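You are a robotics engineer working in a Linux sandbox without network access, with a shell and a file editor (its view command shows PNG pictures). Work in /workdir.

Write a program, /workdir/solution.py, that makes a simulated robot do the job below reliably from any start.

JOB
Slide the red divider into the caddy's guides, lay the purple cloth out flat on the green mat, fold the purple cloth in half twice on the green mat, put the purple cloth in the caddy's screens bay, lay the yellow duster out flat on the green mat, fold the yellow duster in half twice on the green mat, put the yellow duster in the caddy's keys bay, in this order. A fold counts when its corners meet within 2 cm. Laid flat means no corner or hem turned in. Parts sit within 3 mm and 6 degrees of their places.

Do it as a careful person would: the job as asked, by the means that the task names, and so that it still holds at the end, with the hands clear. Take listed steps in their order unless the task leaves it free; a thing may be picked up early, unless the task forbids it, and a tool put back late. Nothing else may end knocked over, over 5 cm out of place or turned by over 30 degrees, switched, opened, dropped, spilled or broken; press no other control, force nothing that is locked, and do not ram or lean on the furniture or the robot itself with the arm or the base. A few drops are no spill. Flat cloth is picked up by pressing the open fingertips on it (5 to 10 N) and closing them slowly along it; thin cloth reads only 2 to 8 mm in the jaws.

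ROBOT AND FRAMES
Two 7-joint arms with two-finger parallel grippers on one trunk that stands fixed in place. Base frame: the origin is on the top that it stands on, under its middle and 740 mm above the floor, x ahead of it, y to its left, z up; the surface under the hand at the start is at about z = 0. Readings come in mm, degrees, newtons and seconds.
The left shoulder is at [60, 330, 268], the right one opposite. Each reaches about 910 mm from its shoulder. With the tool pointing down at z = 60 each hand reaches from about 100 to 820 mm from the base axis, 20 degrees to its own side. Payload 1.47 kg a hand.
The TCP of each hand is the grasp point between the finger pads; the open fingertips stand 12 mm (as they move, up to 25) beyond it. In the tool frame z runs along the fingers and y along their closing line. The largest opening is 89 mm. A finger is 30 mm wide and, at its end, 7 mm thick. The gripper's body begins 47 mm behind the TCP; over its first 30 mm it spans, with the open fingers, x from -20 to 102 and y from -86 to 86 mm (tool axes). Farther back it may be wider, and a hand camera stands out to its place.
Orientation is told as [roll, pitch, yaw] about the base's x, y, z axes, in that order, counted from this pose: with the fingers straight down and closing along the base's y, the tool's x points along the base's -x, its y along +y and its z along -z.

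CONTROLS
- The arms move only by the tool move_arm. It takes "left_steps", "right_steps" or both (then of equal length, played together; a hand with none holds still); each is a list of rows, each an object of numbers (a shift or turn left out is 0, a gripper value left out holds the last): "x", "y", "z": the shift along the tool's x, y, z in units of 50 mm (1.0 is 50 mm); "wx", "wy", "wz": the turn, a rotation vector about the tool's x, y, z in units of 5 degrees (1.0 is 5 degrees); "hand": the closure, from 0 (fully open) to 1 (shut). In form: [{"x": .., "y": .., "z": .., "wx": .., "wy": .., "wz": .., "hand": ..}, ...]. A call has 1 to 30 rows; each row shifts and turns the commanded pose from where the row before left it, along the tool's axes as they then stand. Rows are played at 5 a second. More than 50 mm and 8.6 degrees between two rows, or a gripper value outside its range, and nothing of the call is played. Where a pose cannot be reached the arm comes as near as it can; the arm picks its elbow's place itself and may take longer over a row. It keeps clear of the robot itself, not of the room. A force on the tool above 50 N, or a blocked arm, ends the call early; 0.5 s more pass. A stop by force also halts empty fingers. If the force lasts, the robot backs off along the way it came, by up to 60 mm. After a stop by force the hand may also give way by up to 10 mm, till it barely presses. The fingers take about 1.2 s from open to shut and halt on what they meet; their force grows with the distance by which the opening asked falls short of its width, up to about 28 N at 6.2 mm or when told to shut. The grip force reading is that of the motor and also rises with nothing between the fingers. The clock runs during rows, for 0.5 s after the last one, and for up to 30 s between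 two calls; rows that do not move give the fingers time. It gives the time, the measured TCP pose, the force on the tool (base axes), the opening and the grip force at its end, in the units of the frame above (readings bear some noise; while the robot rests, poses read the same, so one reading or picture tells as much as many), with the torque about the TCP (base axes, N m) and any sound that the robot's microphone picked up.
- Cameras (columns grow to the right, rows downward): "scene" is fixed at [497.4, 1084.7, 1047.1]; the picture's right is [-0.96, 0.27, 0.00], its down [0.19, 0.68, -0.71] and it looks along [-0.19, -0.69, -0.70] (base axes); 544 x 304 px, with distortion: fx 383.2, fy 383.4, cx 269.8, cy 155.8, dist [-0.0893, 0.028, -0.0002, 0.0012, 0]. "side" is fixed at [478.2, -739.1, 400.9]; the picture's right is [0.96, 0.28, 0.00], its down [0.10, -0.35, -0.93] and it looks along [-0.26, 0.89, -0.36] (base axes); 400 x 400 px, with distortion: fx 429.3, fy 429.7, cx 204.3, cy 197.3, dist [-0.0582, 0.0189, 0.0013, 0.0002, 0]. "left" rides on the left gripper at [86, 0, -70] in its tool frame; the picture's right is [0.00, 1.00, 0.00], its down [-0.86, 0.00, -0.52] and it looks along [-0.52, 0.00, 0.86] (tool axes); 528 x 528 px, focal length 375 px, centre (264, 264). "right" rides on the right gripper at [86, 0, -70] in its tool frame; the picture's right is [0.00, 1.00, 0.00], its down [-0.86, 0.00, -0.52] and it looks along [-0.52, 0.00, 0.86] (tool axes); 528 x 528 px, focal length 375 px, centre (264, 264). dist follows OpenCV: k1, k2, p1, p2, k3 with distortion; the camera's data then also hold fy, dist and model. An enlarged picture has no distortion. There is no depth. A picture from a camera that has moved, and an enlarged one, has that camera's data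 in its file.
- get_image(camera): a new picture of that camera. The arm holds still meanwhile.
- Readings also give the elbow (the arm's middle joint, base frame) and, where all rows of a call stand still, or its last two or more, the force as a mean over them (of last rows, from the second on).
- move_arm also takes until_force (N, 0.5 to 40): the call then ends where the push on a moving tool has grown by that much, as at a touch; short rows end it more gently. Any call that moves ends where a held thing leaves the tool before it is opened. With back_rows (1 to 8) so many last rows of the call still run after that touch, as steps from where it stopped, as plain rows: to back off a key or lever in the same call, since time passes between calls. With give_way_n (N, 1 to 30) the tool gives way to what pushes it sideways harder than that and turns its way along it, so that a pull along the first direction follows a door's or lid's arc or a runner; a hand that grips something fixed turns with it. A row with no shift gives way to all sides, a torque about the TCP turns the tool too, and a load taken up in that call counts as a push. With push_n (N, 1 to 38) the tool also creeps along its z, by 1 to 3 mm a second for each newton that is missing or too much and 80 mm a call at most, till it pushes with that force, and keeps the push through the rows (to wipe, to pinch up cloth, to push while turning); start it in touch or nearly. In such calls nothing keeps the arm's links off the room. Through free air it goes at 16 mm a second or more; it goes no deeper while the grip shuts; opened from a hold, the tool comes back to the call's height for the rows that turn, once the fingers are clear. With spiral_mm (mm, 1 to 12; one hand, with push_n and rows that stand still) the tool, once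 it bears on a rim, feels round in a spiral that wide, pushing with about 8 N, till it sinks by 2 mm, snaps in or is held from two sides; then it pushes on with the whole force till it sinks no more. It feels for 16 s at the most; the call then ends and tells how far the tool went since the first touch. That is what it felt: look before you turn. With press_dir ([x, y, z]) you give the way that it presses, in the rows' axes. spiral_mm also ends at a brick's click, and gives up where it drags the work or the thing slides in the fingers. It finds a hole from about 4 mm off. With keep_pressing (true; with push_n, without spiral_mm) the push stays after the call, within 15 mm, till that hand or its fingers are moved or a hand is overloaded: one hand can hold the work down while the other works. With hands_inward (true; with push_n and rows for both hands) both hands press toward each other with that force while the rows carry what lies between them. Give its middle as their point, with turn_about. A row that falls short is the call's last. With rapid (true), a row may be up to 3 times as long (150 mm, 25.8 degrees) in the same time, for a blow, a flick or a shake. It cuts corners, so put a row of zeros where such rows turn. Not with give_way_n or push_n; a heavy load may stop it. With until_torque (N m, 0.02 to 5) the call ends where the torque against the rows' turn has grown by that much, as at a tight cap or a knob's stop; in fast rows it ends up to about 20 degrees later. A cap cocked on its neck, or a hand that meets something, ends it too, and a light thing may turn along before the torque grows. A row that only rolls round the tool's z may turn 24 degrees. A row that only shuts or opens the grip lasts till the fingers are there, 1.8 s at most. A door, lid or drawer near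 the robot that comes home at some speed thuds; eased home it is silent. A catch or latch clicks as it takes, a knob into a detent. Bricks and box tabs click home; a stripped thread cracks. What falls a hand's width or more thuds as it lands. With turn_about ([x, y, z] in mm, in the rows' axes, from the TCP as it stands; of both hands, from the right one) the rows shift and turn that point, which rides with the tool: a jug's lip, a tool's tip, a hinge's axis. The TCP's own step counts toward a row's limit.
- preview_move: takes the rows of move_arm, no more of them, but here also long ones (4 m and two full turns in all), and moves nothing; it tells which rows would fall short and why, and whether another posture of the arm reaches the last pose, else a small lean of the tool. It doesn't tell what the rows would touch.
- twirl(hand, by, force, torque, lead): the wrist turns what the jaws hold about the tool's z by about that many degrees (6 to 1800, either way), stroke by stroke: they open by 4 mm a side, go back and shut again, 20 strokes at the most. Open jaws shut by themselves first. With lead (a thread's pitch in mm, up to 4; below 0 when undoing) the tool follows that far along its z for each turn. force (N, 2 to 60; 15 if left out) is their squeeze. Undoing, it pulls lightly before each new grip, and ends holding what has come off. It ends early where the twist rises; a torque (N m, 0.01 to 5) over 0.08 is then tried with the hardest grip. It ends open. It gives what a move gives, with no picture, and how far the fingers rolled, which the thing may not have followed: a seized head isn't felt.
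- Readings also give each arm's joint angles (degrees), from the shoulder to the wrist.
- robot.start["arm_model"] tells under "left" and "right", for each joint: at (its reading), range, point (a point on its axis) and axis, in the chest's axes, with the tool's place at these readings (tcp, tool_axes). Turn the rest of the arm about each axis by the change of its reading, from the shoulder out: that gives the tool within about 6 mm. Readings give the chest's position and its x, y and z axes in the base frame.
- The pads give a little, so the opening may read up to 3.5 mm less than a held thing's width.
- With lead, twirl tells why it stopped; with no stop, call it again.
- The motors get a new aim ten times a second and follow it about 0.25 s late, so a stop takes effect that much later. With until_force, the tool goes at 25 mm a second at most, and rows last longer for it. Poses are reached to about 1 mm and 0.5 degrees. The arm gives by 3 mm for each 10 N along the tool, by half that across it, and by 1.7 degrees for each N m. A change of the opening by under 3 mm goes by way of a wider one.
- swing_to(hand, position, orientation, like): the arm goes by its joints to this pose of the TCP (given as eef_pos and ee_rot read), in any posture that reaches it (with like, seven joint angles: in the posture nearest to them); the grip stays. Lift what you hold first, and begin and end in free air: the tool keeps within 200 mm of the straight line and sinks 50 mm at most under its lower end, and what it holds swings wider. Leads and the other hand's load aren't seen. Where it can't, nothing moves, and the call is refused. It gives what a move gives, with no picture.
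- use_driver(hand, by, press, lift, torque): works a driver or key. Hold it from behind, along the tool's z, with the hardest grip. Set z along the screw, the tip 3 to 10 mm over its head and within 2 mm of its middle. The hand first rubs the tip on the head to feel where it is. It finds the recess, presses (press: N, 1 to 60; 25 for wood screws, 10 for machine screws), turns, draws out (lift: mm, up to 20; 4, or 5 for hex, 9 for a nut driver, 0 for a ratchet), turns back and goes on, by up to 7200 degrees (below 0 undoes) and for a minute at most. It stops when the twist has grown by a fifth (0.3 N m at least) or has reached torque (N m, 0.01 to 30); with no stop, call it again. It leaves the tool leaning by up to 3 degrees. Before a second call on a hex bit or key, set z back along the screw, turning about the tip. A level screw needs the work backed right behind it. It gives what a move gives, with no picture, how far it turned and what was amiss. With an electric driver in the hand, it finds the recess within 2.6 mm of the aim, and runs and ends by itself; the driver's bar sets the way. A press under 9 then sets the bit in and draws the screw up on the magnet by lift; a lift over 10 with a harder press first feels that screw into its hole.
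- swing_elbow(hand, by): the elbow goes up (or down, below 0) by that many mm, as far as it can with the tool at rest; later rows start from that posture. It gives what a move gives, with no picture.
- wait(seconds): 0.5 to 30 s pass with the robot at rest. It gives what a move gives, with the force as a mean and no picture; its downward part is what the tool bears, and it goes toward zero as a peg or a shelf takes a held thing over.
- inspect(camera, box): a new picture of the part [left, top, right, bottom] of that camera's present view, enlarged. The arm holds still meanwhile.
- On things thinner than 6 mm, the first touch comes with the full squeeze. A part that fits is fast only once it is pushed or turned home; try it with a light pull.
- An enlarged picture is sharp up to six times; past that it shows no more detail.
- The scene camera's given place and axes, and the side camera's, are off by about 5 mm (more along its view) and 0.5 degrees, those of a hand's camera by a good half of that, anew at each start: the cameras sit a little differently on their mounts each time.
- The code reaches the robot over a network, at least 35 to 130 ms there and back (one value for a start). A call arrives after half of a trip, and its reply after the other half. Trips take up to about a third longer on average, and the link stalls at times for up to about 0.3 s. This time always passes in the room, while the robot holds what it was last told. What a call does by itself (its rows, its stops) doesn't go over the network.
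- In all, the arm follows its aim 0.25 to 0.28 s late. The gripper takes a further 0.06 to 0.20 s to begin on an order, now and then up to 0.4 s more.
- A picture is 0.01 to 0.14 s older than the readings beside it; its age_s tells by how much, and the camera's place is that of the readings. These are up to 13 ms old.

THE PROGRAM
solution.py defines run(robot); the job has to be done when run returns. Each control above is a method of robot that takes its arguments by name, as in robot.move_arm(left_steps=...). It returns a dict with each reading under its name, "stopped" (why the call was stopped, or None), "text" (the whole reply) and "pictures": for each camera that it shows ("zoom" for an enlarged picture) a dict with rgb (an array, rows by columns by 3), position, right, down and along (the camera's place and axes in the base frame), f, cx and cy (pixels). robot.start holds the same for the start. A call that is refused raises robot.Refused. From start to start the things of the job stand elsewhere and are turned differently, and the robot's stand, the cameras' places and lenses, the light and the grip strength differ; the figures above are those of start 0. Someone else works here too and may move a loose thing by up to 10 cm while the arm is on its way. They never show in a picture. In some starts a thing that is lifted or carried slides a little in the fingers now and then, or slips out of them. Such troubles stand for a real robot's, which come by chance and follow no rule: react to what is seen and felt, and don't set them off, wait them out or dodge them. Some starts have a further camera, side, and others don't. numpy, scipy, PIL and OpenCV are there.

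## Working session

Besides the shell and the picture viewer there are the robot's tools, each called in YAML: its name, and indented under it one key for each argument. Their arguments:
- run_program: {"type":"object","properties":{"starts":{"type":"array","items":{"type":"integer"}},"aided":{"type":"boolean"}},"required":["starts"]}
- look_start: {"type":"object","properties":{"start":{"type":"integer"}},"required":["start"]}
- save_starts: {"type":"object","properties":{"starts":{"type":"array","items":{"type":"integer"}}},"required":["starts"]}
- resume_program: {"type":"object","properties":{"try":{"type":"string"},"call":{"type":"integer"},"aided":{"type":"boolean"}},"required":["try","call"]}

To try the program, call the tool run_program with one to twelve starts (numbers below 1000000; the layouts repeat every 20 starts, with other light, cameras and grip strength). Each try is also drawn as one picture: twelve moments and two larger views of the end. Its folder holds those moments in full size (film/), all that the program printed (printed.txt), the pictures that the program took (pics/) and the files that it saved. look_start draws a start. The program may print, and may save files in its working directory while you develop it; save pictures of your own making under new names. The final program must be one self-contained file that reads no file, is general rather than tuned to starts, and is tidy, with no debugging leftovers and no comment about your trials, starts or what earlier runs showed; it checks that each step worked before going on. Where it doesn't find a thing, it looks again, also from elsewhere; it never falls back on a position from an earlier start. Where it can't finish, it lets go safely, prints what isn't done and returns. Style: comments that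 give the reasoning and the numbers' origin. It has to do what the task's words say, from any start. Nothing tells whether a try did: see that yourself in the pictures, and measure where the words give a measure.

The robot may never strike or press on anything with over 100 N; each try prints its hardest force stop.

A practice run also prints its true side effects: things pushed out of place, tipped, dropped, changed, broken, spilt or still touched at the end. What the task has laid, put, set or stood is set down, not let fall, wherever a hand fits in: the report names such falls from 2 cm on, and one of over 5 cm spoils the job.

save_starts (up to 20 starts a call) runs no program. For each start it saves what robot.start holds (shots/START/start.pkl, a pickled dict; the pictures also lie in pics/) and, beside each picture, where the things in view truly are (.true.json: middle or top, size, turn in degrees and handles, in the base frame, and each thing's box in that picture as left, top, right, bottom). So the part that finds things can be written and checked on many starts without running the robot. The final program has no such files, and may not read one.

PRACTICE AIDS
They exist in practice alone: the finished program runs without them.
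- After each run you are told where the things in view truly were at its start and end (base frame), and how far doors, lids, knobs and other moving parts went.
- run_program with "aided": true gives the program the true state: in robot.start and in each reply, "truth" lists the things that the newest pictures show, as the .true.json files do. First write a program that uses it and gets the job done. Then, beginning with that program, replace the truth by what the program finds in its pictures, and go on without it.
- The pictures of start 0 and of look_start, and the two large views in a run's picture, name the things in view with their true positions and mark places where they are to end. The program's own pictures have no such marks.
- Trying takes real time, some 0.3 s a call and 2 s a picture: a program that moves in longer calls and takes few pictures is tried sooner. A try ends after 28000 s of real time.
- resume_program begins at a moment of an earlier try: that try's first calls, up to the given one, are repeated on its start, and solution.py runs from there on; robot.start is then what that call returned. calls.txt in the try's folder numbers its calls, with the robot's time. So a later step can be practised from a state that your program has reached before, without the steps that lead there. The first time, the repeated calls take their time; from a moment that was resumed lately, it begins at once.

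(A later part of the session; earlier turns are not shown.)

View /workdir/tmp/m.png

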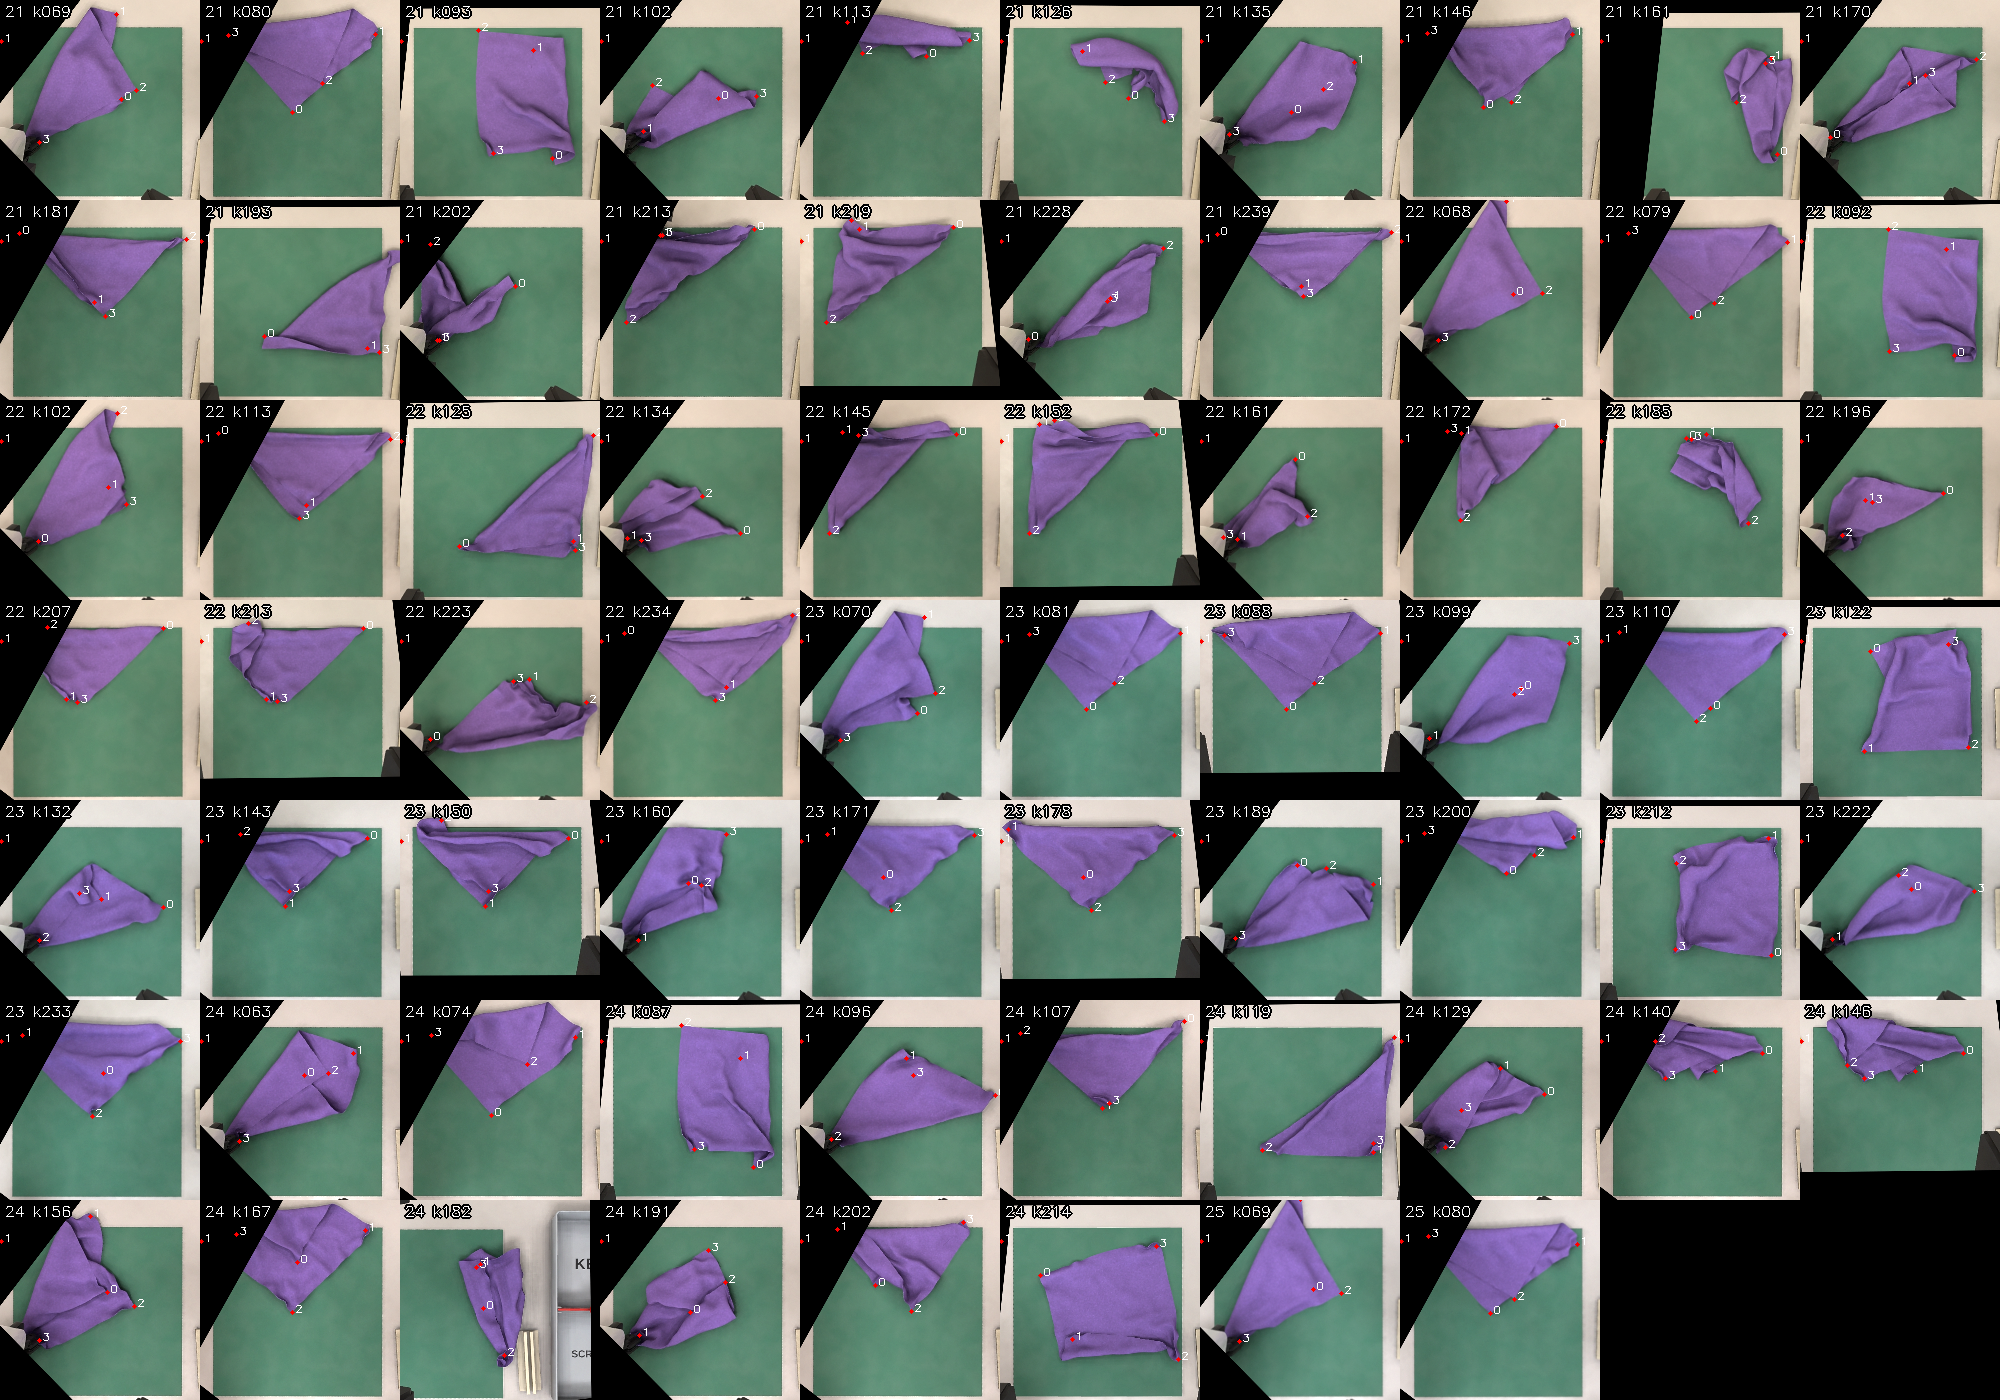

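```bash
cd /workdir && ls && wc -l src/*.py && cat src/p0*.py src/p1*.py
```

```text
dev
old
pics
runs
shots
solution.py
src
start0
tmp
  107 src/p0.py
  126 src/p1.py
  149 src/p2.py
   84 src/p3.py
  111 src/p4.py
  262 src/p5.py
  423 src/p6.py
   17 src/p7.py
 1279 total
"""Fit the divider into the caddy, then spread, fold and stow both cloths.

Everything is found with the two hand cameras, which are first calibrated on
the edges of the mat.  Each step is checked by touch or by sight and is done
again if it has not worked.  Lengths are in mm, angles in degrees, forces in N.
"""
import itertools
from collections import namedtuple

import cv2
import numpy as np
from scipy.ndimage import gaussian_filter1d, maximum_filter1d
from scipy.optimize import least_squares
from scipy.spatial import cKDTree
from scipy.spatial.transform import Rotation

# The robot, from its description.
HANDS = ("left", "right")
OTHER = {"left": "right", "right": "left"}
SIDE = {"left": 1.0, "right": -1.0}
SHOULDER = {hand: np.array([60.0, 330.0 * SIDE[hand]]) for hand in HANDS}
TOOL_DOWN = np.diag([-1.0, 1.0, -1.0])
CAMERA_IN_TOOL = np.array([86.0, 0.0, -70.0])
WIDE_OPEN = 89.0
FINGERTIP = 25.0  # beyond the TCP, with the fingers less than half open
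NEAREST_REACH = 198.0  # nearer to the shoulder, an upright hand meets its own arm

# The things of the job, measured in hand camera pictures.
MAT_TOP = 2.0
CADDY_SIZE = np.array([360.0, 180.0])
CADDY_FLOOR, CADDY_RIM, GUIDE_TOP = 4.0, 45.0, 43.0
GUIDE_SPAN = 164.5  # between the middles of the two pairs of ribs
# The divider as two boxes (middle, size) about the middle of its lower edge.
DIVIDER_PLATE = np.array([[0, 0, 20.0], [171.0, 3.5, 40.0]])
DIVIDER_TAB = np.array([[0, 0, 49.0], [59.0, 11.5, 16.0]])
STAND_SIZE = np.array([120.0, 44.0])
CLOTH_SIDE = 252.0
CLOTH_LAYER = 1.5


class Unfinished(Exception):
    """A step cannot be completed; the message says why."""


# ------------------------------------------------------------------ geometry

def length(v):
    return float(np.linalg.norm(v))


def unit(v):
    return np.asarray(v, float) / (length(v) + 1e-12)


def heading(v):
    return float(np.degrees(np.arctan2(v[1], v[0])))


def toward(angle):
    return np.array([np.cos(np.radians(angle)), np.sin(np.radians(angle))])


def perp(v):
    return np.array([-v[1], v[0]])


def at(xy, z):
    return np.array([xy[0], xy[1], z], float)


def nearest(angle, to, period=360.0):
    """The equivalent of an angle that lies nearest to another one."""
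    return to + (angle - to + period / 2) % period - period / 2


def turned(vector):
    """The matrix of a rotation vector."""
    return Rotation.from_rotvec(vector, degrees=True).as_matrix()


def area(outline):
    return cv2.contourArea(outline.astype(np.float32))


class Rect(namedtuple("Rect", "middle angle size")):
    """A rectangle on the table; size[0] runs along angle."""

    @classmethod
    def around(cls, points):
        middle, size, angle = cv2.minAreaRect(np.asarray(points, np.float32))
        if size[0] < size[1]:
            size, angle = size[::-1], angle + 90
        return cls(np.array(middle), angle, np.array(size))

    @property
    def axes(self):
        return np.array([toward(self.angle), toward(self.angle + 90)])

    @property
    def corners(self):
        return self.middle + np.array([[1, 1], [-1, 1], [-1, -1], [1, -1]]) * self.size / 2 @ self.axes

    def outside(self, points):
        """How far points lie outside the rectangle (negative: inside)."""
        return (np.abs((points - self.middle) @ self.axes.T) - self.size / 2).max(-1)


# ---------------------------------------------------------------------- arms

# A waypoint of one hand; what is left out stays as it was.  lean is the way
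# (x, y) that the wrist stands off the TCP, with the angle as its length.
Way = namedtuple("Way", "place yaw lean gap z rows", defaults=(None,) * 5 + (1,))
UPRIGHT = (0.0, 0.0)


def tool_axes(yaw, lean):
    return turned([-lean[1], lean[0], 0]) @ turned([0, 0, yaw]) @ TOOL_DOWN


def yaw_and_lean(axes):
    up = -axes[:, 2]
    lean = unit(up[:2]) * np.degrees(np.arccos(np.clip(up[2], -1, 1)))
    return heading(-(turned([lean[1], -lean[0], 0]) @ axes)[:, 0]), lean


def easy_yaw(hand, place):
    """The yaw at which the wrist is in the middle of its 350 degrees of travel."""
    return heading(np.asarray(place)[:2] - SHOULDER[hand]) - 180


class Arms:
    """Moves the hands through waypoints given in the base frame."""

    def __init__(self, robot):
        self.robot = robot
        self.reply = robot.start
        self.aim = {hand: self.measured(hand) for hand in HANDS}

    def frame(self, hand):
        """The measured place and axes of the tool."""
        turn = Rotation.from_euler("xyz", self.reply[hand + "_ee_rot"], degrees=True)
        return np.array(self.reply[hand + "_eef_pos"], float), turn.as_matrix() @ TOOL_DOWN

    def measured(self, hand):
        place, axes = self.frame(hand)
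        yaw, lean = yaw_and_lean(axes)
        return np.array([*place, nearest(yaw, easy_yaw(hand, place)), *lean])

    def place(self, hand):
        return self.aim[hand][:3].copy()

    def yaw(self, hand):
        return self.aim[hand][3]

    def gap(self, hand):
        return self.reply[hand + "_opening"]

    def force(self, hand):
        return np.array(self.reply[hand + "_contact_force"])

    def rows(self, paths, step, turn):
        """Cut the hands' paths into rows of at most that step and turn."""
        paths = {hand: [path] if isinstance(path, Way) else path for hand, path in paths.items()}
        now = {hand: self.aim[hand].copy() for hand in paths}
        rows = {hand: [] for hand in paths}
        for ways in itertools.zip_longest(*paths.values(), fillvalue=Way()):
            goals, count = [], 1
            for hand, way in zip(paths, ways):
                goal = now[hand].copy()
                for first, value in ((0, way.place), (2, way.z), (3, way.yaw), (4, way.lean)):
                    if value is not None:
                        goal[first:first + np.size(value)] = value
                change = goal - now[hand]
                count = int(np.ceil(max(count, way.rows, length(change[:3]) / step, length(change[3:]) / turn)))
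                goals.append(goal)
            for hand, way, goal in zip(paths, ways, goals):
                poses = np.linspace(now[hand], goal, count + 1)
                for a, b in zip(poses, poses[1:]):
                    axes = tool_axes(a[3], a[4:])
                    shift = axes.T @ (b - a)[:3]
                    spin = Rotation.from_matrix(axes.T @ tool_axes(b[3], b[4:])).as_rotvec(degrees=True)
                    row = dict(zip(("x", "y", "z", "wx", "wy", "wz"), map(float, [*shift / 50, *spin / 5])))
                    if way.gap is not None:
                        row["hand"] = float(np.clip(1 - way.gap / WIDE_OPEN, 0, 1))
                    rows[hand].append(row)
                now[hand] = goal
        return rows, now

    def can(self, paths):
        """Whether the arms reach all these waypoints."""
        rows, _ = self.rows(paths, 400, 60)
        try:
            reply = self.robot.preview_move(**{hand + "_steps": r[:30] for hand, r in rows.items()})
        except self.robot.Refused:
            return False
        if "fall short" in reply["text"]: log("   preview", len(next(iter(rows.values()))), reply["text"][:250].replace("\n", " | "))  # DEV
        return "fall short" not in reply["text"]

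    def go(self, paths, step=45.0, turn=8.0, rest=0, **options):
        """Follow the paths, then stand for rest rows.  False if they were cut short."""
        rows, goals = self.rows(paths, step, turn)
        rows = {hand: r + [{"x": 0.0}] * rest for hand, r in rows.items()}
        for first in range(0, max(map(len, rows.values())), 30):
            steps = {hand + "_steps": r[first:first + 30] for hand, r in rows.items()}
            self.reply = self.robot.move_arm(**steps, **options)
            log_move(self, steps, goals, options)  # DEV
            if self.reply["stopped"]:
                break
        arrived = not self.reply["stopped"]
        for hand, goal in goals.items():
            # Rows go on from the last aim, unless the arm did not get there.
            seen = self.measured(hand)
            if "push_n" in options:
                goal[2] = seen[2]
            lack = length(seen[:3] - goal[:3]) - 0.3 * length(self.force(hand))  # it gives 3 mm for 10 N
            if self.reply["stopped"] or lack > 8:
                goal, arrived = seen, False
            elif rest and lack > 1.5:
                goal[:3] = seen[:3]
            self.aim[hand] = goal
        return arrived

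    def settle(self, hand, spot, yaw):
        """Stand a hand upright over a spot more exactly than one move does (1 mm, 0.5
        degrees), by adding to its aim what it is seen to lack."""
        for _ in range(3):
            seen = self.measured(hand)
            if length(seen[:2] - spot) < 0.45 and length(seen[3:] - (yaw, 0, 0)) < 0.3:
                return
            self.aim[hand] = seen
            self.go({hand: Way(spot, yaw, UPRIGHT)}, step=10, rest=1)
```

```bash
cd /workdir && cat src/p6*.py
```

```text
# ------------------------------------------------------------------- a cloth

OPT = dict(lean=35.0, bite=36.0, heap=26.0, bite2=36.0, bite4=36.0, inset0=12, lean0=0.0, beyond=0.9, slide=1.3, bite1=36.0, tilt=2.0, force=10, iron_tilt=1.5, iron_n=5, flap=0.78, flap2=0.75, share=0.55, arc=(0.37, 0.24, 0), arc2=(0.46, 0.34, 0), tries=7, again=1, peek=1)  # DEV


def fingertips(xy, z, yaw, lean=UPRIGHT, gap=None, rows=1):
    """The waypoint that puts the fingertips, not the TCP, at a place."""
    return Way(at(xy, z) - tool_axes(yaw, lean)[:, 2] * FINGERTIP, yaw, lean, gap, None, rows)


def jaws_along(direction, near):
    """The yaw, near another, at which the fingers close along a direction."""
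    return nearest(heading(direction) + 90, near, 180)


def clearance(grips):
    """The room between the two hands; grips maps each to (spot, yaw).  Seen from above, a hand
    lies within 55 mm of its axis, its two knuckles and a point toward its camera."""
    cores = [spot + np.array([[0, 0], [0, 31], [0, -31], [-72, 0]]) @ [toward(yaw), toward(yaw + 90)]
             for spot, yaw in grips.values()]
    return cKDTree(cores[0]).query(cores[1])[0].min() - 2 * 55


def within_travel(hand, spot, yaw):
    return np.clip(yaw, easy_yaw(hand, spot) - 166, easy_yaw(hand, spot) + 166)


class Cloth:
    """Spreads, folds and stows one cloth."""

    INSET = 24  # from a corner to the middle of a finger, which is 30 mm wide
    # Laying hanging cloth down: (distance before the end, height) as shares of its
    # length.  The hands run ahead of the slack, so the cloth is always drawn straight.
    LAYING = ((1.12, 1.04), (0.92, 0.84), (0.68, 0.65), (0.4, 0.39), (0.16, 0.13), (0.0, 0.0))
    # Drawing the packet over the rim: (distance past the bay's middle, height) of the fingertips.
    STOWING = ((-112, 130), (-60, 95), (-20, 60), (14, 42), (38, 14))

    def __init__(self, bench, colour, name):
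        self.bench, self.arms, self.eyes = bench, bench.arms, bench.eyes
        self.colour, self.name = colour, name
        self.ahead, self.left = bench.mat.axes
        self.home = bench.mat.middle + 31 * self.ahead - 24 * self.left
        self.bite = {}
        self.last_seen = None

    # Seeing

    def shape_in(self, picture, layers=1):
        z = MAT_TOP + 1 + CLOTH_LAYER * layers
        blobs = picture.blobs(self.colour, z, 4000)
        return Shape(picture, blobs[0], z) if blobs else None

    def find(self, spot, layers=1):
        """The cloth's shape from straight above, wherever it lies."""
        def from_above(spot):
            hand = self.bench.hand_for(spot)
            self.eyes.go_to(hand, at(spot, 430), nearest(self.bench.mat.angle, easy_yaw(hand, spot), 90))
            return self.shape_in(self.eyes.snap(hand, at(spot, 0), 440), layers)

        for place in self.bench.sightings(self.colour, 4000, spot):
            for _ in range(3):
                shape = from_above(place)
                if shape is None:
                    break
                if shape.whole and length(shape.middle - place) < 80:
                    tlog(self.colour)  # DEV
                    log("SHAPE k%03d cover" % CALLS[0], shape.cover, "corners", shape.corners.round().astype(int).tolist(), "sides", shape.sides(), "missing", shape.missing(), "crooked", shape.crooked())  # DEV
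                    self.last_seen = shape.middle
                    return shape
                place = shape.middle
        raise Unfinished(f"the {self.name} is not to be seen")

    # Working with the fingertips

    def approach(self, hand, spot, yaw, lean, gap):
        """The way to a spot on the table, ending just over it."""
        height = max(self.arms.place(hand)[2] - FINGERTIP, 75)
        return [Way(z=height + FINGERTIP), fingertips(spot, min(height, 110), yaw, lean, gap),
                fingertips(spot, 18, yaw, lean, gap, 3)]

    def stroke(self, strokes, forces):
        """Press the fingertips on the cloth and take their gap through some stages, each with its
        force.  strokes maps a hand to (pin, outward, yaw, tilt, gaps): the inner finger stays at
        pin and holds the cloth, the outer one moves.  tilt lowers the outer finger by that angle."""
        arms = self.arms
        if not arms.go({hand: self.approach(hand, pin + out * gaps[0] / 2, yaw, out * tilt, gaps[0])
                        for hand, (pin, out, yaw, tilt, gaps) in strokes.items()}, rest=1):
            return False
        arms.go({hand: fingertips(pin + out * gaps[0] / 2, 7, yaw, out * tilt, rows=3)
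                 for hand, (pin, out, yaw, tilt, gaps) in strokes.items()})
        for stage, force in enumerate(forces):
            paths = {}
            for hand, (_, out, _, _, gaps) in strokes.items():
                first, last = gaps[stage:stage + 2]
                # Steps of under 3 mm would make the fingers open first.
                paths[hand] = [Way(rows=1 if stage else 6)] + [
                    Way(arms.place(hand)[:2] + out * (gap - first) / 2, gap=gap)
                    for gap in np.linspace(first, last, int(abs(last - first) / 4) + 1)[1:]]
            arms.go(paths, push_n=force)
        return True

    def holds(self, *hands):
        """One layer reads 1.2 mm or more, empty jaws 0.5 mm or less, the caddy's wall over 12."""
        return all(0.7 < self.arms.gap(hand) < 12 for hand in hands)

    def take(self, grips, bite, force):
        """Pinch up hems; grips maps a hand to (edge, yaw).  The outer finger rides on the
        mat and pushes the edge, with all its layers, into a loop between the pads."""
        arms = self.arms
        for depth in (bite, bite + 7):
            if not self.stroke({hand: (edge.place + edge.inward * depth, -edge.inward, yaw, OPT["tilt"], (depth + 8, depth / 2, 0))
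                                for hand, (edge, yaw) in grips.items()}, (force, 6)):
                break
            arms.go({hand: Way(arms.place(hand) + at(5 * edge.inward, 12), gap=0) for hand, (edge, _) in grips.items()}, step=7, rest=1)
            self.bite.update(dict.fromkeys(grips, depth))
            log("TAKE", depth, {h: arms.gap(h) for h in grips})  # DEV
            grips = {hand: grip for hand, grip in grips.items() if not self.holds(hand)}
            if not grips:
                return True
            self.let_go(*grips)
        return False

    def let_go(self, *hands):
        """Open a little and draw the fingers off along their own length."""
        arms = self.arms
        paths = {}
        for hand in hands:
            back = arms.place(hand) - 45 * tool_axes(arms.yaw(hand), arms.aim[hand][4:])[:, 2]
            paths[hand] = [Way(gap=arms.gap(hand) + 12), Way(back, rows=3), Way(z=max(back[2], 110))]
        arms.go(paths)

    def iron(self, grips, reach=57):
        """Stroke the cloth outward to where its edge is to be, so that what has curled over lies flat again."""
        log("IRON")  # DEV
        self.stroke({hand: (edge.place + edge.inward * reach, -edge.inward, yaw, -OPT["iron_tilt"], (4, reach))
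                     for hand, (edge, yaw) in grips.items()}, [OPT["iron_n"]])
        self.arms.go({hand: Way(z=100) for hand in grips})

    def peek(self, note, layers=1):  # DEV
        if OPT["peek"]: self.find(self.home + (layers > 1) * 50 * self.ahead + (layers > 2) * 50 * self.left, layers); log(note)  # DEV

    # Spreading

    def lay(self, ends, yaws, way, drop, lean=0.0):
        """Lay hanging cloth down along a direction, so that the fingertips come to these ends."""
        self.lower({hand: [fingertips(spot, MAT_TOP + 9 + drop * z, within_travel(hand, spot, yaws[hand]),
                                      self.ahead * np.interp(e, (0, 0.92), (lean, 12 * max(0, way @ self.ahead))))
                           for e, z in self.LAYING for spot in [end - drop * e * way]] for hand, end in ends.items()})
        return self.holds(*ends)

    def stretch(self, over, across, yaws):
        """Lift the cloth with both hands over a spot and pull it taut along a direction.  Returns their distance."""
        arms = self.arms
        places = [arms.place(hand)[:2] for hand in HANDS]
        middle, slack = np.mean(places, 0), length(places[0] - places[1]) - 8
        swing = nearest(heading(places[0] - places[1]) - heading(across), 0)
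        arms.go({hand: [Way(at(middle + (over - middle) * f + SIDE[hand] * slack / 2 * toward(heading(across) + swing * (1 - f)),
                               100 + 220 * min(1, 1.5 * f)), np.interp(f, (0, 1), (arms.yaw(hand), yaws[hand])), UPRIGHT)
                        for f in np.linspace(0, 1, 5)] for hand in HANDS}, step=40, rest=1)
        if self.holds(*HANDS):
            arms.go({hand: Way(over + SIDE[hand] * 170 * across) for hand in HANDS}, step=3, until_force=2)
        log("SPAN", length(arms.place("left") - arms.place("right")) - 5, arms.gap("left"), arms.gap("right"))  # DEV
        return min(length(arms.place("left") - arms.place("right")) - 5, 310)

    def draw_out(self, hand, yaw):
        """Let the cloth hang free from one hand and draw it across the mat, to the near left."""
        way = toward(heading(self.left) + 35)
        end = self.home + 25 * self.left + 150 * way
        start = end - 380 * way
        self.arms.go({hand: [Way(z=100), Way(at((self.arms.place(hand)[:2] + self.home) / 2, 380)),
                             Way(at(start, 420), within_travel(hand, start, yaw), UPRIGHT)]}, step=35, rest=4)
        return self.holds(hand) and self.lay({hand: end}, {hand: yaw}, 1.1 * way, 310)

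    def corner_grip(self, hand, shape, tip, liking):
        """The grip (hem, yaw) at a tip whose yaw is nearest to the hand's liking, or None."""
        grips = []
        for way, flip in itertools.product((1, -1), (-90, 90)):
            hem = shape.hem(tip, way, OPT["inset0"])
            wanted = nearest(heading(hem.inward) + flip, easy_yaw(hand, hem.place))
            yaw = within_travel(hand, hem.place, wanted)
            hands = {hand: (hem.place + 45 * hem.inward, yaw), None: (self.arms.place(OTHER[hand])[:2], self.arms.yaw(OTHER[hand]))}
            if clearance(hands) > 15 and self.bench.free(hem.place) and self.bench.reaches(hand, hem.place):
                grips.append((abs(yaw - liking) / 6 + abs(yaw - wanted) - min(shape.straight(tip, way), 48), hem, yaw, way))
        return min(grips, key=lambda grip: grip[0])[1:] if grips else None

    def take_trailing(self, spot, way, liking):
        """While the left hand holds on, the right one takes the tip that lies farthest that way."""
        shape = self.shape_in(self.eyes.look("right", at(spot, 400)))
        if shape is None:
            return False
        tlog(self.colour); log("SHAPE k%03d" % CALLS[0], "corners", shape.corners.round().tolist())  # DEV
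        tips = sorted(shape.tips(), key=lambda tip: -shape.point(tip) @ way)[:2]
        grip = next(filter(None, (self.corner_grip("right", shape, tip, liking) for tip in tips)), None)
        log("TRAIL", grip)  # DEV
        return grip and self.take({"right": grip[:2]}, OPT["bite1"], OPT["force"])

    def unfurl(self, shape, skip):
        """Open the cloth.  When it is drawn along by one corner, the opposite one trails last; drawn
        by these two, a third one does.  Held by the first and the third, it hangs open."""
        arms = self.arms
        hand = self.bench.hand_for(shape.middle)
        tips = sorted(shape.tips(), key=shape.cornerlike, reverse=True)
        grips = [(*grip, tip) for tip in tips for grip in [self.corner_grip(hand, shape, tip, easy_yaw(hand, shape.middle))] if grip]
        if grips:
            hem, yaw, way, tip = grips[skip % len(grips)]
            # The bite ends where the corner comes out of the heap: a pinched bunch keeps its creases.
            bite = np.clip(shape.straight(tip, -way) - 8, OPT["heap"], OPT["bite"])
        else:
            hem, bite = self.bench.free_spot(shape), OPT["bite"]
            yaw = jaws_along(hem.inward, easy_yaw(hand, hem.place))
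        log("DRAG", hem, yaw, bite)  # DEV
        back = heading(self.ahead) - 180  # the yaw with the camera ahead
        yaws = {"left": back + 80, "right": back - 45}
        held = (self.take({hand: (hem, yaw)}, bite, OPT["force"]) and self.draw_out(hand, yaws[hand]) and hand == "left"
                and self.take_trailing(self.home + 70 * unit(self.ahead - self.left), 0.7 * self.ahead - self.left, back - 45))
        if held:
            span = self.stretch(self.home, self.left, yaws)
            end = self.home + 125 * self.ahead + 15 * self.left
            held = self.lay({h: end + SIDE[h] * span / 2 * self.left for h in HANDS}, yaws, OPT["slide"] * self.ahead, 185)
        if held:
            self.let_go("right")
            held = self.take_trailing(self.home - 25 * self.ahead - 15 * self.left, -self.ahead, back - 45)
        if held:
            yaws["right"] = min(arms.yaw("right") + 45, back)
            span = self.stretch(self.home, self.left, yaws)
            end = self.home - 96 * self.ahead - 14 * self.left
            self.lay({h: end + SIDE[h] * min(span, 230) / 2 * self.left for h in HANDS}, yaws, -self.ahead, 235)
        self.let_go(*HANDS)

    def plan_side(self, shape):
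        """Grips of both hands at the ends of a bare side, and whether it will face ahead (1) or back (-1)."""
        plans = []
        for (flaw, first, last), facing, inward in itertools.product(shape.bare_sides(), (1, -1), (None, *HANDS)):
            ends = [(shape.hem(first, 1, self.INSET - 2), 1), (shape.hem(last, -1, self.INSET - 2), -1)]
            normal = unit(perp(shape.point(last) - shape.point(first)))
            swing = nearest(heading(-facing * normal) - heading(self.ahead), 0)
            # The cameras are best turned away from each other, but the wrists' travel may forbid it.
            yaws = {hand: heading(self.ahead) - 180 + 90 * SIDE[hand] * (-1 if hand == inward else 1) for hand in HANDS}
            grips = {hand: (Edge(hem.place, normal), yaws[hand] + swing) for hand, (hem, _) in zip(HANDS, ends[::-facing])}
            if (abs(swing - 10) < 100 and clearance({hand: (hem.place, yaw) for hand, (hem, yaw) in grips.items()}) > 14
                    and all(yaw == within_travel(hand, hem.place, yaw) and self.bench.free(hem.place) for hand, (hem, yaw) in grips.items())):
                plans.append((flaw + abs(swing) / 15 + 4 * bool(inward) - facing, grips, yaws, facing))
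        for cost, grips, yaws, facing in sorted(plans, key=lambda plan: plan[0])[:5]:
            if self.arms.can({hand: self.approach(hand, hem.place + 14 * hem.inward, yaw, UPRIGHT, 44)
                              for hand, (hem, yaw) in grips.items()}):
                log("PLAN", cost, {h: (g[0].place.round().tolist(), round(g[1])) for h, g in grips.items()}, facing)  # DEV
                return grips, yaws, facing
        return None

    def lay_by_side(self, grips, yaws, facing):
        """Lift the cloth by a side, so that it hangs open, and lay it on the mat with that side going first."""
        if self.take(grips, OPT["bite"], OPT["force"]):
            span = self.stretch(self.home, self.left, yaws)
            self.lay({hand: self.home + (CLOTH_SIDE / 2 - OPT["beyond"] * self.bite[hand]) * facing * self.ahead + SIDE[hand] * span / 2 * self.left
                      for hand in HANDS}, yaws, facing * self.ahead, CLOTH_SIDE - OPT["bite"] + 8, OPT["lean0"] * (facing > 0))
        self.let_go(*HANDS)

    def smooth(self, shape):
        """Iron the hems wherever they stay short of the full square."""
        square = Rect.around(shape.outline)
        corners = square._replace(size=np.maximum(square.size - 4, CLOTH_SIDE - 4)).corners
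        edges = [Edge(a + (b - a) * share, unit(perp(b - a))) for a, b in zip(corners, np.roll(corners, -1, 0))
                 for share in np.linspace(0.06, 0.94, 7)]
        lacks = [length(shape.point(shape.index(edge.place)) - edge.place) for edge in edges]
        log("LACKS", np.array(lacks).round())  # DEV
        for lack, edge in sorted(zip(lacks, edges), key=lambda pair: -pair[0])[:4]:
            if lack > 5:
                hand = self.bench.hand_for(edge.place + 20 * edge.inward)
                self.iron({hand: (edge, jaws_along(edge.inward, easy_yaw(hand, edge.place)))})

    def lower(self, paths, step=30):
        """Follow paths that end on the table.  If the cloth leaves one hand, which stops
        the move, the other still sets it down."""
        if not self.arms.go(paths, step=step):
            self.arms.go({hand: path[-1] for hand, path in paths.items()}, step=5, until_force=8)

    def near_hems(self, shape):
        """The shares of the near side at which the hands can take it; the left hand's is None if it is too near."""
        near, share = shape.side_toward(-self.ahead), self.INSET / CLOTH_SIDE
        reached = (s for s in share * np.linspace(1, 2.6, 9)
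                   if self.bench.reaches("left", shape.side_edge(near, s).place + 14 * self.ahead))
        return {"left": next(reached, None), "right": 1 - share}

    def flat(self, shape, tolerance):
        return (shape.sides().min() > CLOTH_SIDE - tolerance and shape.missing().max() < tolerance
                and shape.crooked().max() < 0.8 * tolerance and self.bench.mat.outside(shape.outline).max() < -1)

    def spread(self, spot):
        """Lay the cloth out flat on the mat.  A measure that has not helped gives way to a more thorough one."""
        smoothed = laid = unfurled = 0
        for attempt in range(OPT["tries"]):
            shape = self.find(spot)
            spot = self.home
            if self.flat(shape, 9 + 0.6 * max(0, attempt - 6)) and self.near_hems(shape)["left"]:
                log("FLAT")  # DEV
                return shape
            if shape.cover > 0.9 and laid and not smoothed:
                self.smooth(shape)
                smoothed += 1
                continue
            plan = shape.cover > 0.7 and laid < 3 and self.plan_side(shape)
            if plan:
                self.lay_by_side(*plan)
                smoothed, laid = 0, laid + 1
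            else:
                self.unfurl(shape, unfurled // 2)
                smoothed, laid, unfurled = 0, 0, unfurled + 1
        raise Unfinished(f"the {self.name} does not lie flat")

    # Folding

    def arc(self, start, end, yaws, leans, shares, heights):
        """Waypoints of a fold.  The arc stays inside the half circle round the crease, so that
        the half that is carried hangs slack and does not pull at the half that lies."""
        return [fingertips(start + (end - start) * f, MAT_TOP + 8 + 3 * f + length(end - start) * np.interp(abs(f - 0.5), (0, 0.25, 0.5), heights),
                           np.interp(f, (0, 1), yaws), leans[f > 0.5] * abs(2 * f - 1)) for f in shares]

    def neat(self, shape, size):
        """Whether the outline is a clean rectangle of that size.  A corner that misses its fellow by
        2 cm makes it 2 cm longer along the crease or 1 cm wider across it, or leaves a hem crooked."""
        excess = np.sort(shape.sides()) - np.repeat(size, 2)
        log("NEAT", excess, shape.missing().max(), shape.crooked().max())  # DEV
        return (-12 < excess.min() and np.all(excess < np.repeat(size, 2) * 0.025 + 5.5)
                and shape.missing().max() < 12 and shape.crooked().max() < 7)

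    def first_fold(self, shape):
        """Both hands carry the near hem over to the far one.  Returns the strip, or None."""
        arms = self.arms
        near = shape.side_toward(-self.ahead)
        grips, goals = {}, {}
        for hand, share in self.near_hems(shape).items():
            hem, goals[hand] = shape.side_edge(near, share), shape.side_edge(near + 2, 1 - share)
            grips[hand] = hem, jaws_along(hem.inward, nearest(heading(-SIDE[hand] * self.left), easy_yaw(hand, shape.middle)))
        if not self.take(grips, OPT["bite"], OPT["force"]):
            self.let_go(*HANDS)
            return None
        self.lower({hand: self.arc(arms.place(hand)[:2], goal.place + goal.inward * OPT["flap"] * self.bite[hand],
                                   (arms.yaw(hand), jaws_along(goal.inward, arms.yaw(hand))),
                                   (np.zeros(2), -goal.inward * OPT["lean"]), (0.25, 0.5, 0.75, 1), OPT["arc"]) for hand, goal in goals.items()}, 18)
        both = self.holds(*HANDS)
        self.let_go(*HANDS)
        if both:
            self.peek("PEEK1", 2)  # DEV
            self.iron({hand: (goals[hand], yaw) for hand, (_, yaw) in grips.items()})
        strip = self.find(shape.middle + CLOTH_SIDE / 4 * self.ahead, 2)
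        log("FOLD1")  # DEV
        return strip if self.neat(strip, (CLOTH_SIDE / 2, CLOTH_SIDE)) or OPT["again"] == 1 and strip.cover < 0.56 else None

    def lies_at(self, hand, spot):
        """Whether that hand's camera sees cloth on the mat at a spot."""
        picture = self.eyes.snap(hand)
        tlog(self.colour)  # DEV
        pixel = picture.pixels(at(spot, MAT_TOP)).astype(np.float32)
        return cv2.getRectSubPix(picture.score(self.colour), (5, 5), tuple(pixel)).mean() > 0

    def second_fold(self, strip):
        """The left hand carries the strip's right end over to its left end.  Two hands have no room
        there; it holds near the middle, and the cloth is stiff enough for the corners to follow.
        Returns the packet, or None."""
        arms, hand = self.arms, "left"
        self.bench.park("right")
        end = strip.side_toward(-self.left)
        hem, goal = strip.side_edge(end, OPT["share"]), strip.side_edge(end + 2, 1 - OPT["share"])
        yaw = jaws_along(hem.inward, easy_yaw(hand, strip.middle))
        if not self.take({hand: (hem, yaw)}, OPT["bite2"], 20):
            return None
        self.lower({hand: self.arc(arms.place(hand)[:2], goal.place + goal.inward * OPT["flap2"] * self.bite[hand],
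                                   (yaw, jaws_along(goal.inward, yaw)), (np.zeros(2), -goal.inward * OPT["lean"]), (0.25, 0.5, 0.75, 1), OPT["arc2"])}, 18)
        held = self.holds(hand)
        self.let_go(hand)
        if held:
            self.peek("PEEK2", 4)  # DEV
            self.iron({hand: (goal, yaw)})
        packet = self.find(strip.middle + CLOTH_SIDE / 4 * self.left, 4)
        log("FOLD2")  # DEV
        return packet if self.neat(packet, (CLOTH_SIDE / 2, CLOTH_SIDE / 2)) or OPT["again"] == 1 and packet.cover < 0.33 else None

    # Stowing

    def stow(self, packet, end):
        """Take the packet by its thick fold, where no layer can fall open, and draw it over the rim
        into the bay at that end of the caddy, which makes all its layers trail the same way."""
        arms, bench, hand = self.arms, self.bench, "right"
        bench.park("left")
        edge = packet.side_edge(packet.side_toward(-self.left))
        # From the outer end of the caddy the camera has the divider in view.
        yaw = nearest(jaws_along(edge.inward, heading(-end * bench.caddy.axes[0])), easy_yaw(hand, packet.middle))
        if not self.take({hand: (edge, yaw)}, OPT["bite4"], 20):
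            return False
        start = arms.place(hand)[:2]
        arms.go({hand: [fingertips(start + edge.inward * s, z, yaw) for s, z in ((10, 50), (45, 95), (80, 170))]}, step=20)
        for _ in range(3):
            bay = bench.bay(end)
            way = toward(nearest(bay.angle + 90, heading(-edge.inward), 180))
            yaw = jaws_along(way, yaw)
            arms.go({hand: fingertips(bay.middle - way * 115, 170, yaw)}, step=30, rest=2)
            if not bench.track_caddy():
                self.lower({hand: [fingertips(self.home + way * s, z, yaw) for s, z in self.STOWING]}, 12)
                self.let_go(hand)
                raise Unfinished("the caddy is not to be seen")
            tlog(self.colour); log("HANG")  # DEV
            if length(bench.bay(end).corners - bay.corners) < 16:
                break
        bay = bench.bay(end)
        if self.holds(hand):
            self.lower({hand: [fingertips(bay.middle + way * s, z, yaw) for s, z in self.STOWING]}, 12)
        self.let_go(hand)
        packet = self.find(bay.middle, 4)
        log("STOWED", bay.outside(packet.outline).max())  # DEV
        return OPT["again"] == 1 or bay.outside(packet.outline).max() < 0 and packet.sides().max() < CLOTH_SIDE / 2 + 16 and packet.cover > 0.21

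    def put_away(self, end):
        """Spread, fold and stow the cloth; whatever goes wrong, it is spread anew."""
        spot = self.bench.glimpse(self.colour, 4000, self.home)
        for _ in range(OPT["again"]):
            strip = self.first_fold(self.spread(spot))
            packet = strip and self.second_fold(strip)
            if packet and self.stow(packet, end):
                return
            spot = self.last_seen
            log("AGAIN")  # DEV
        raise Unfinished(f"the {self.name} does not stay folded")
```

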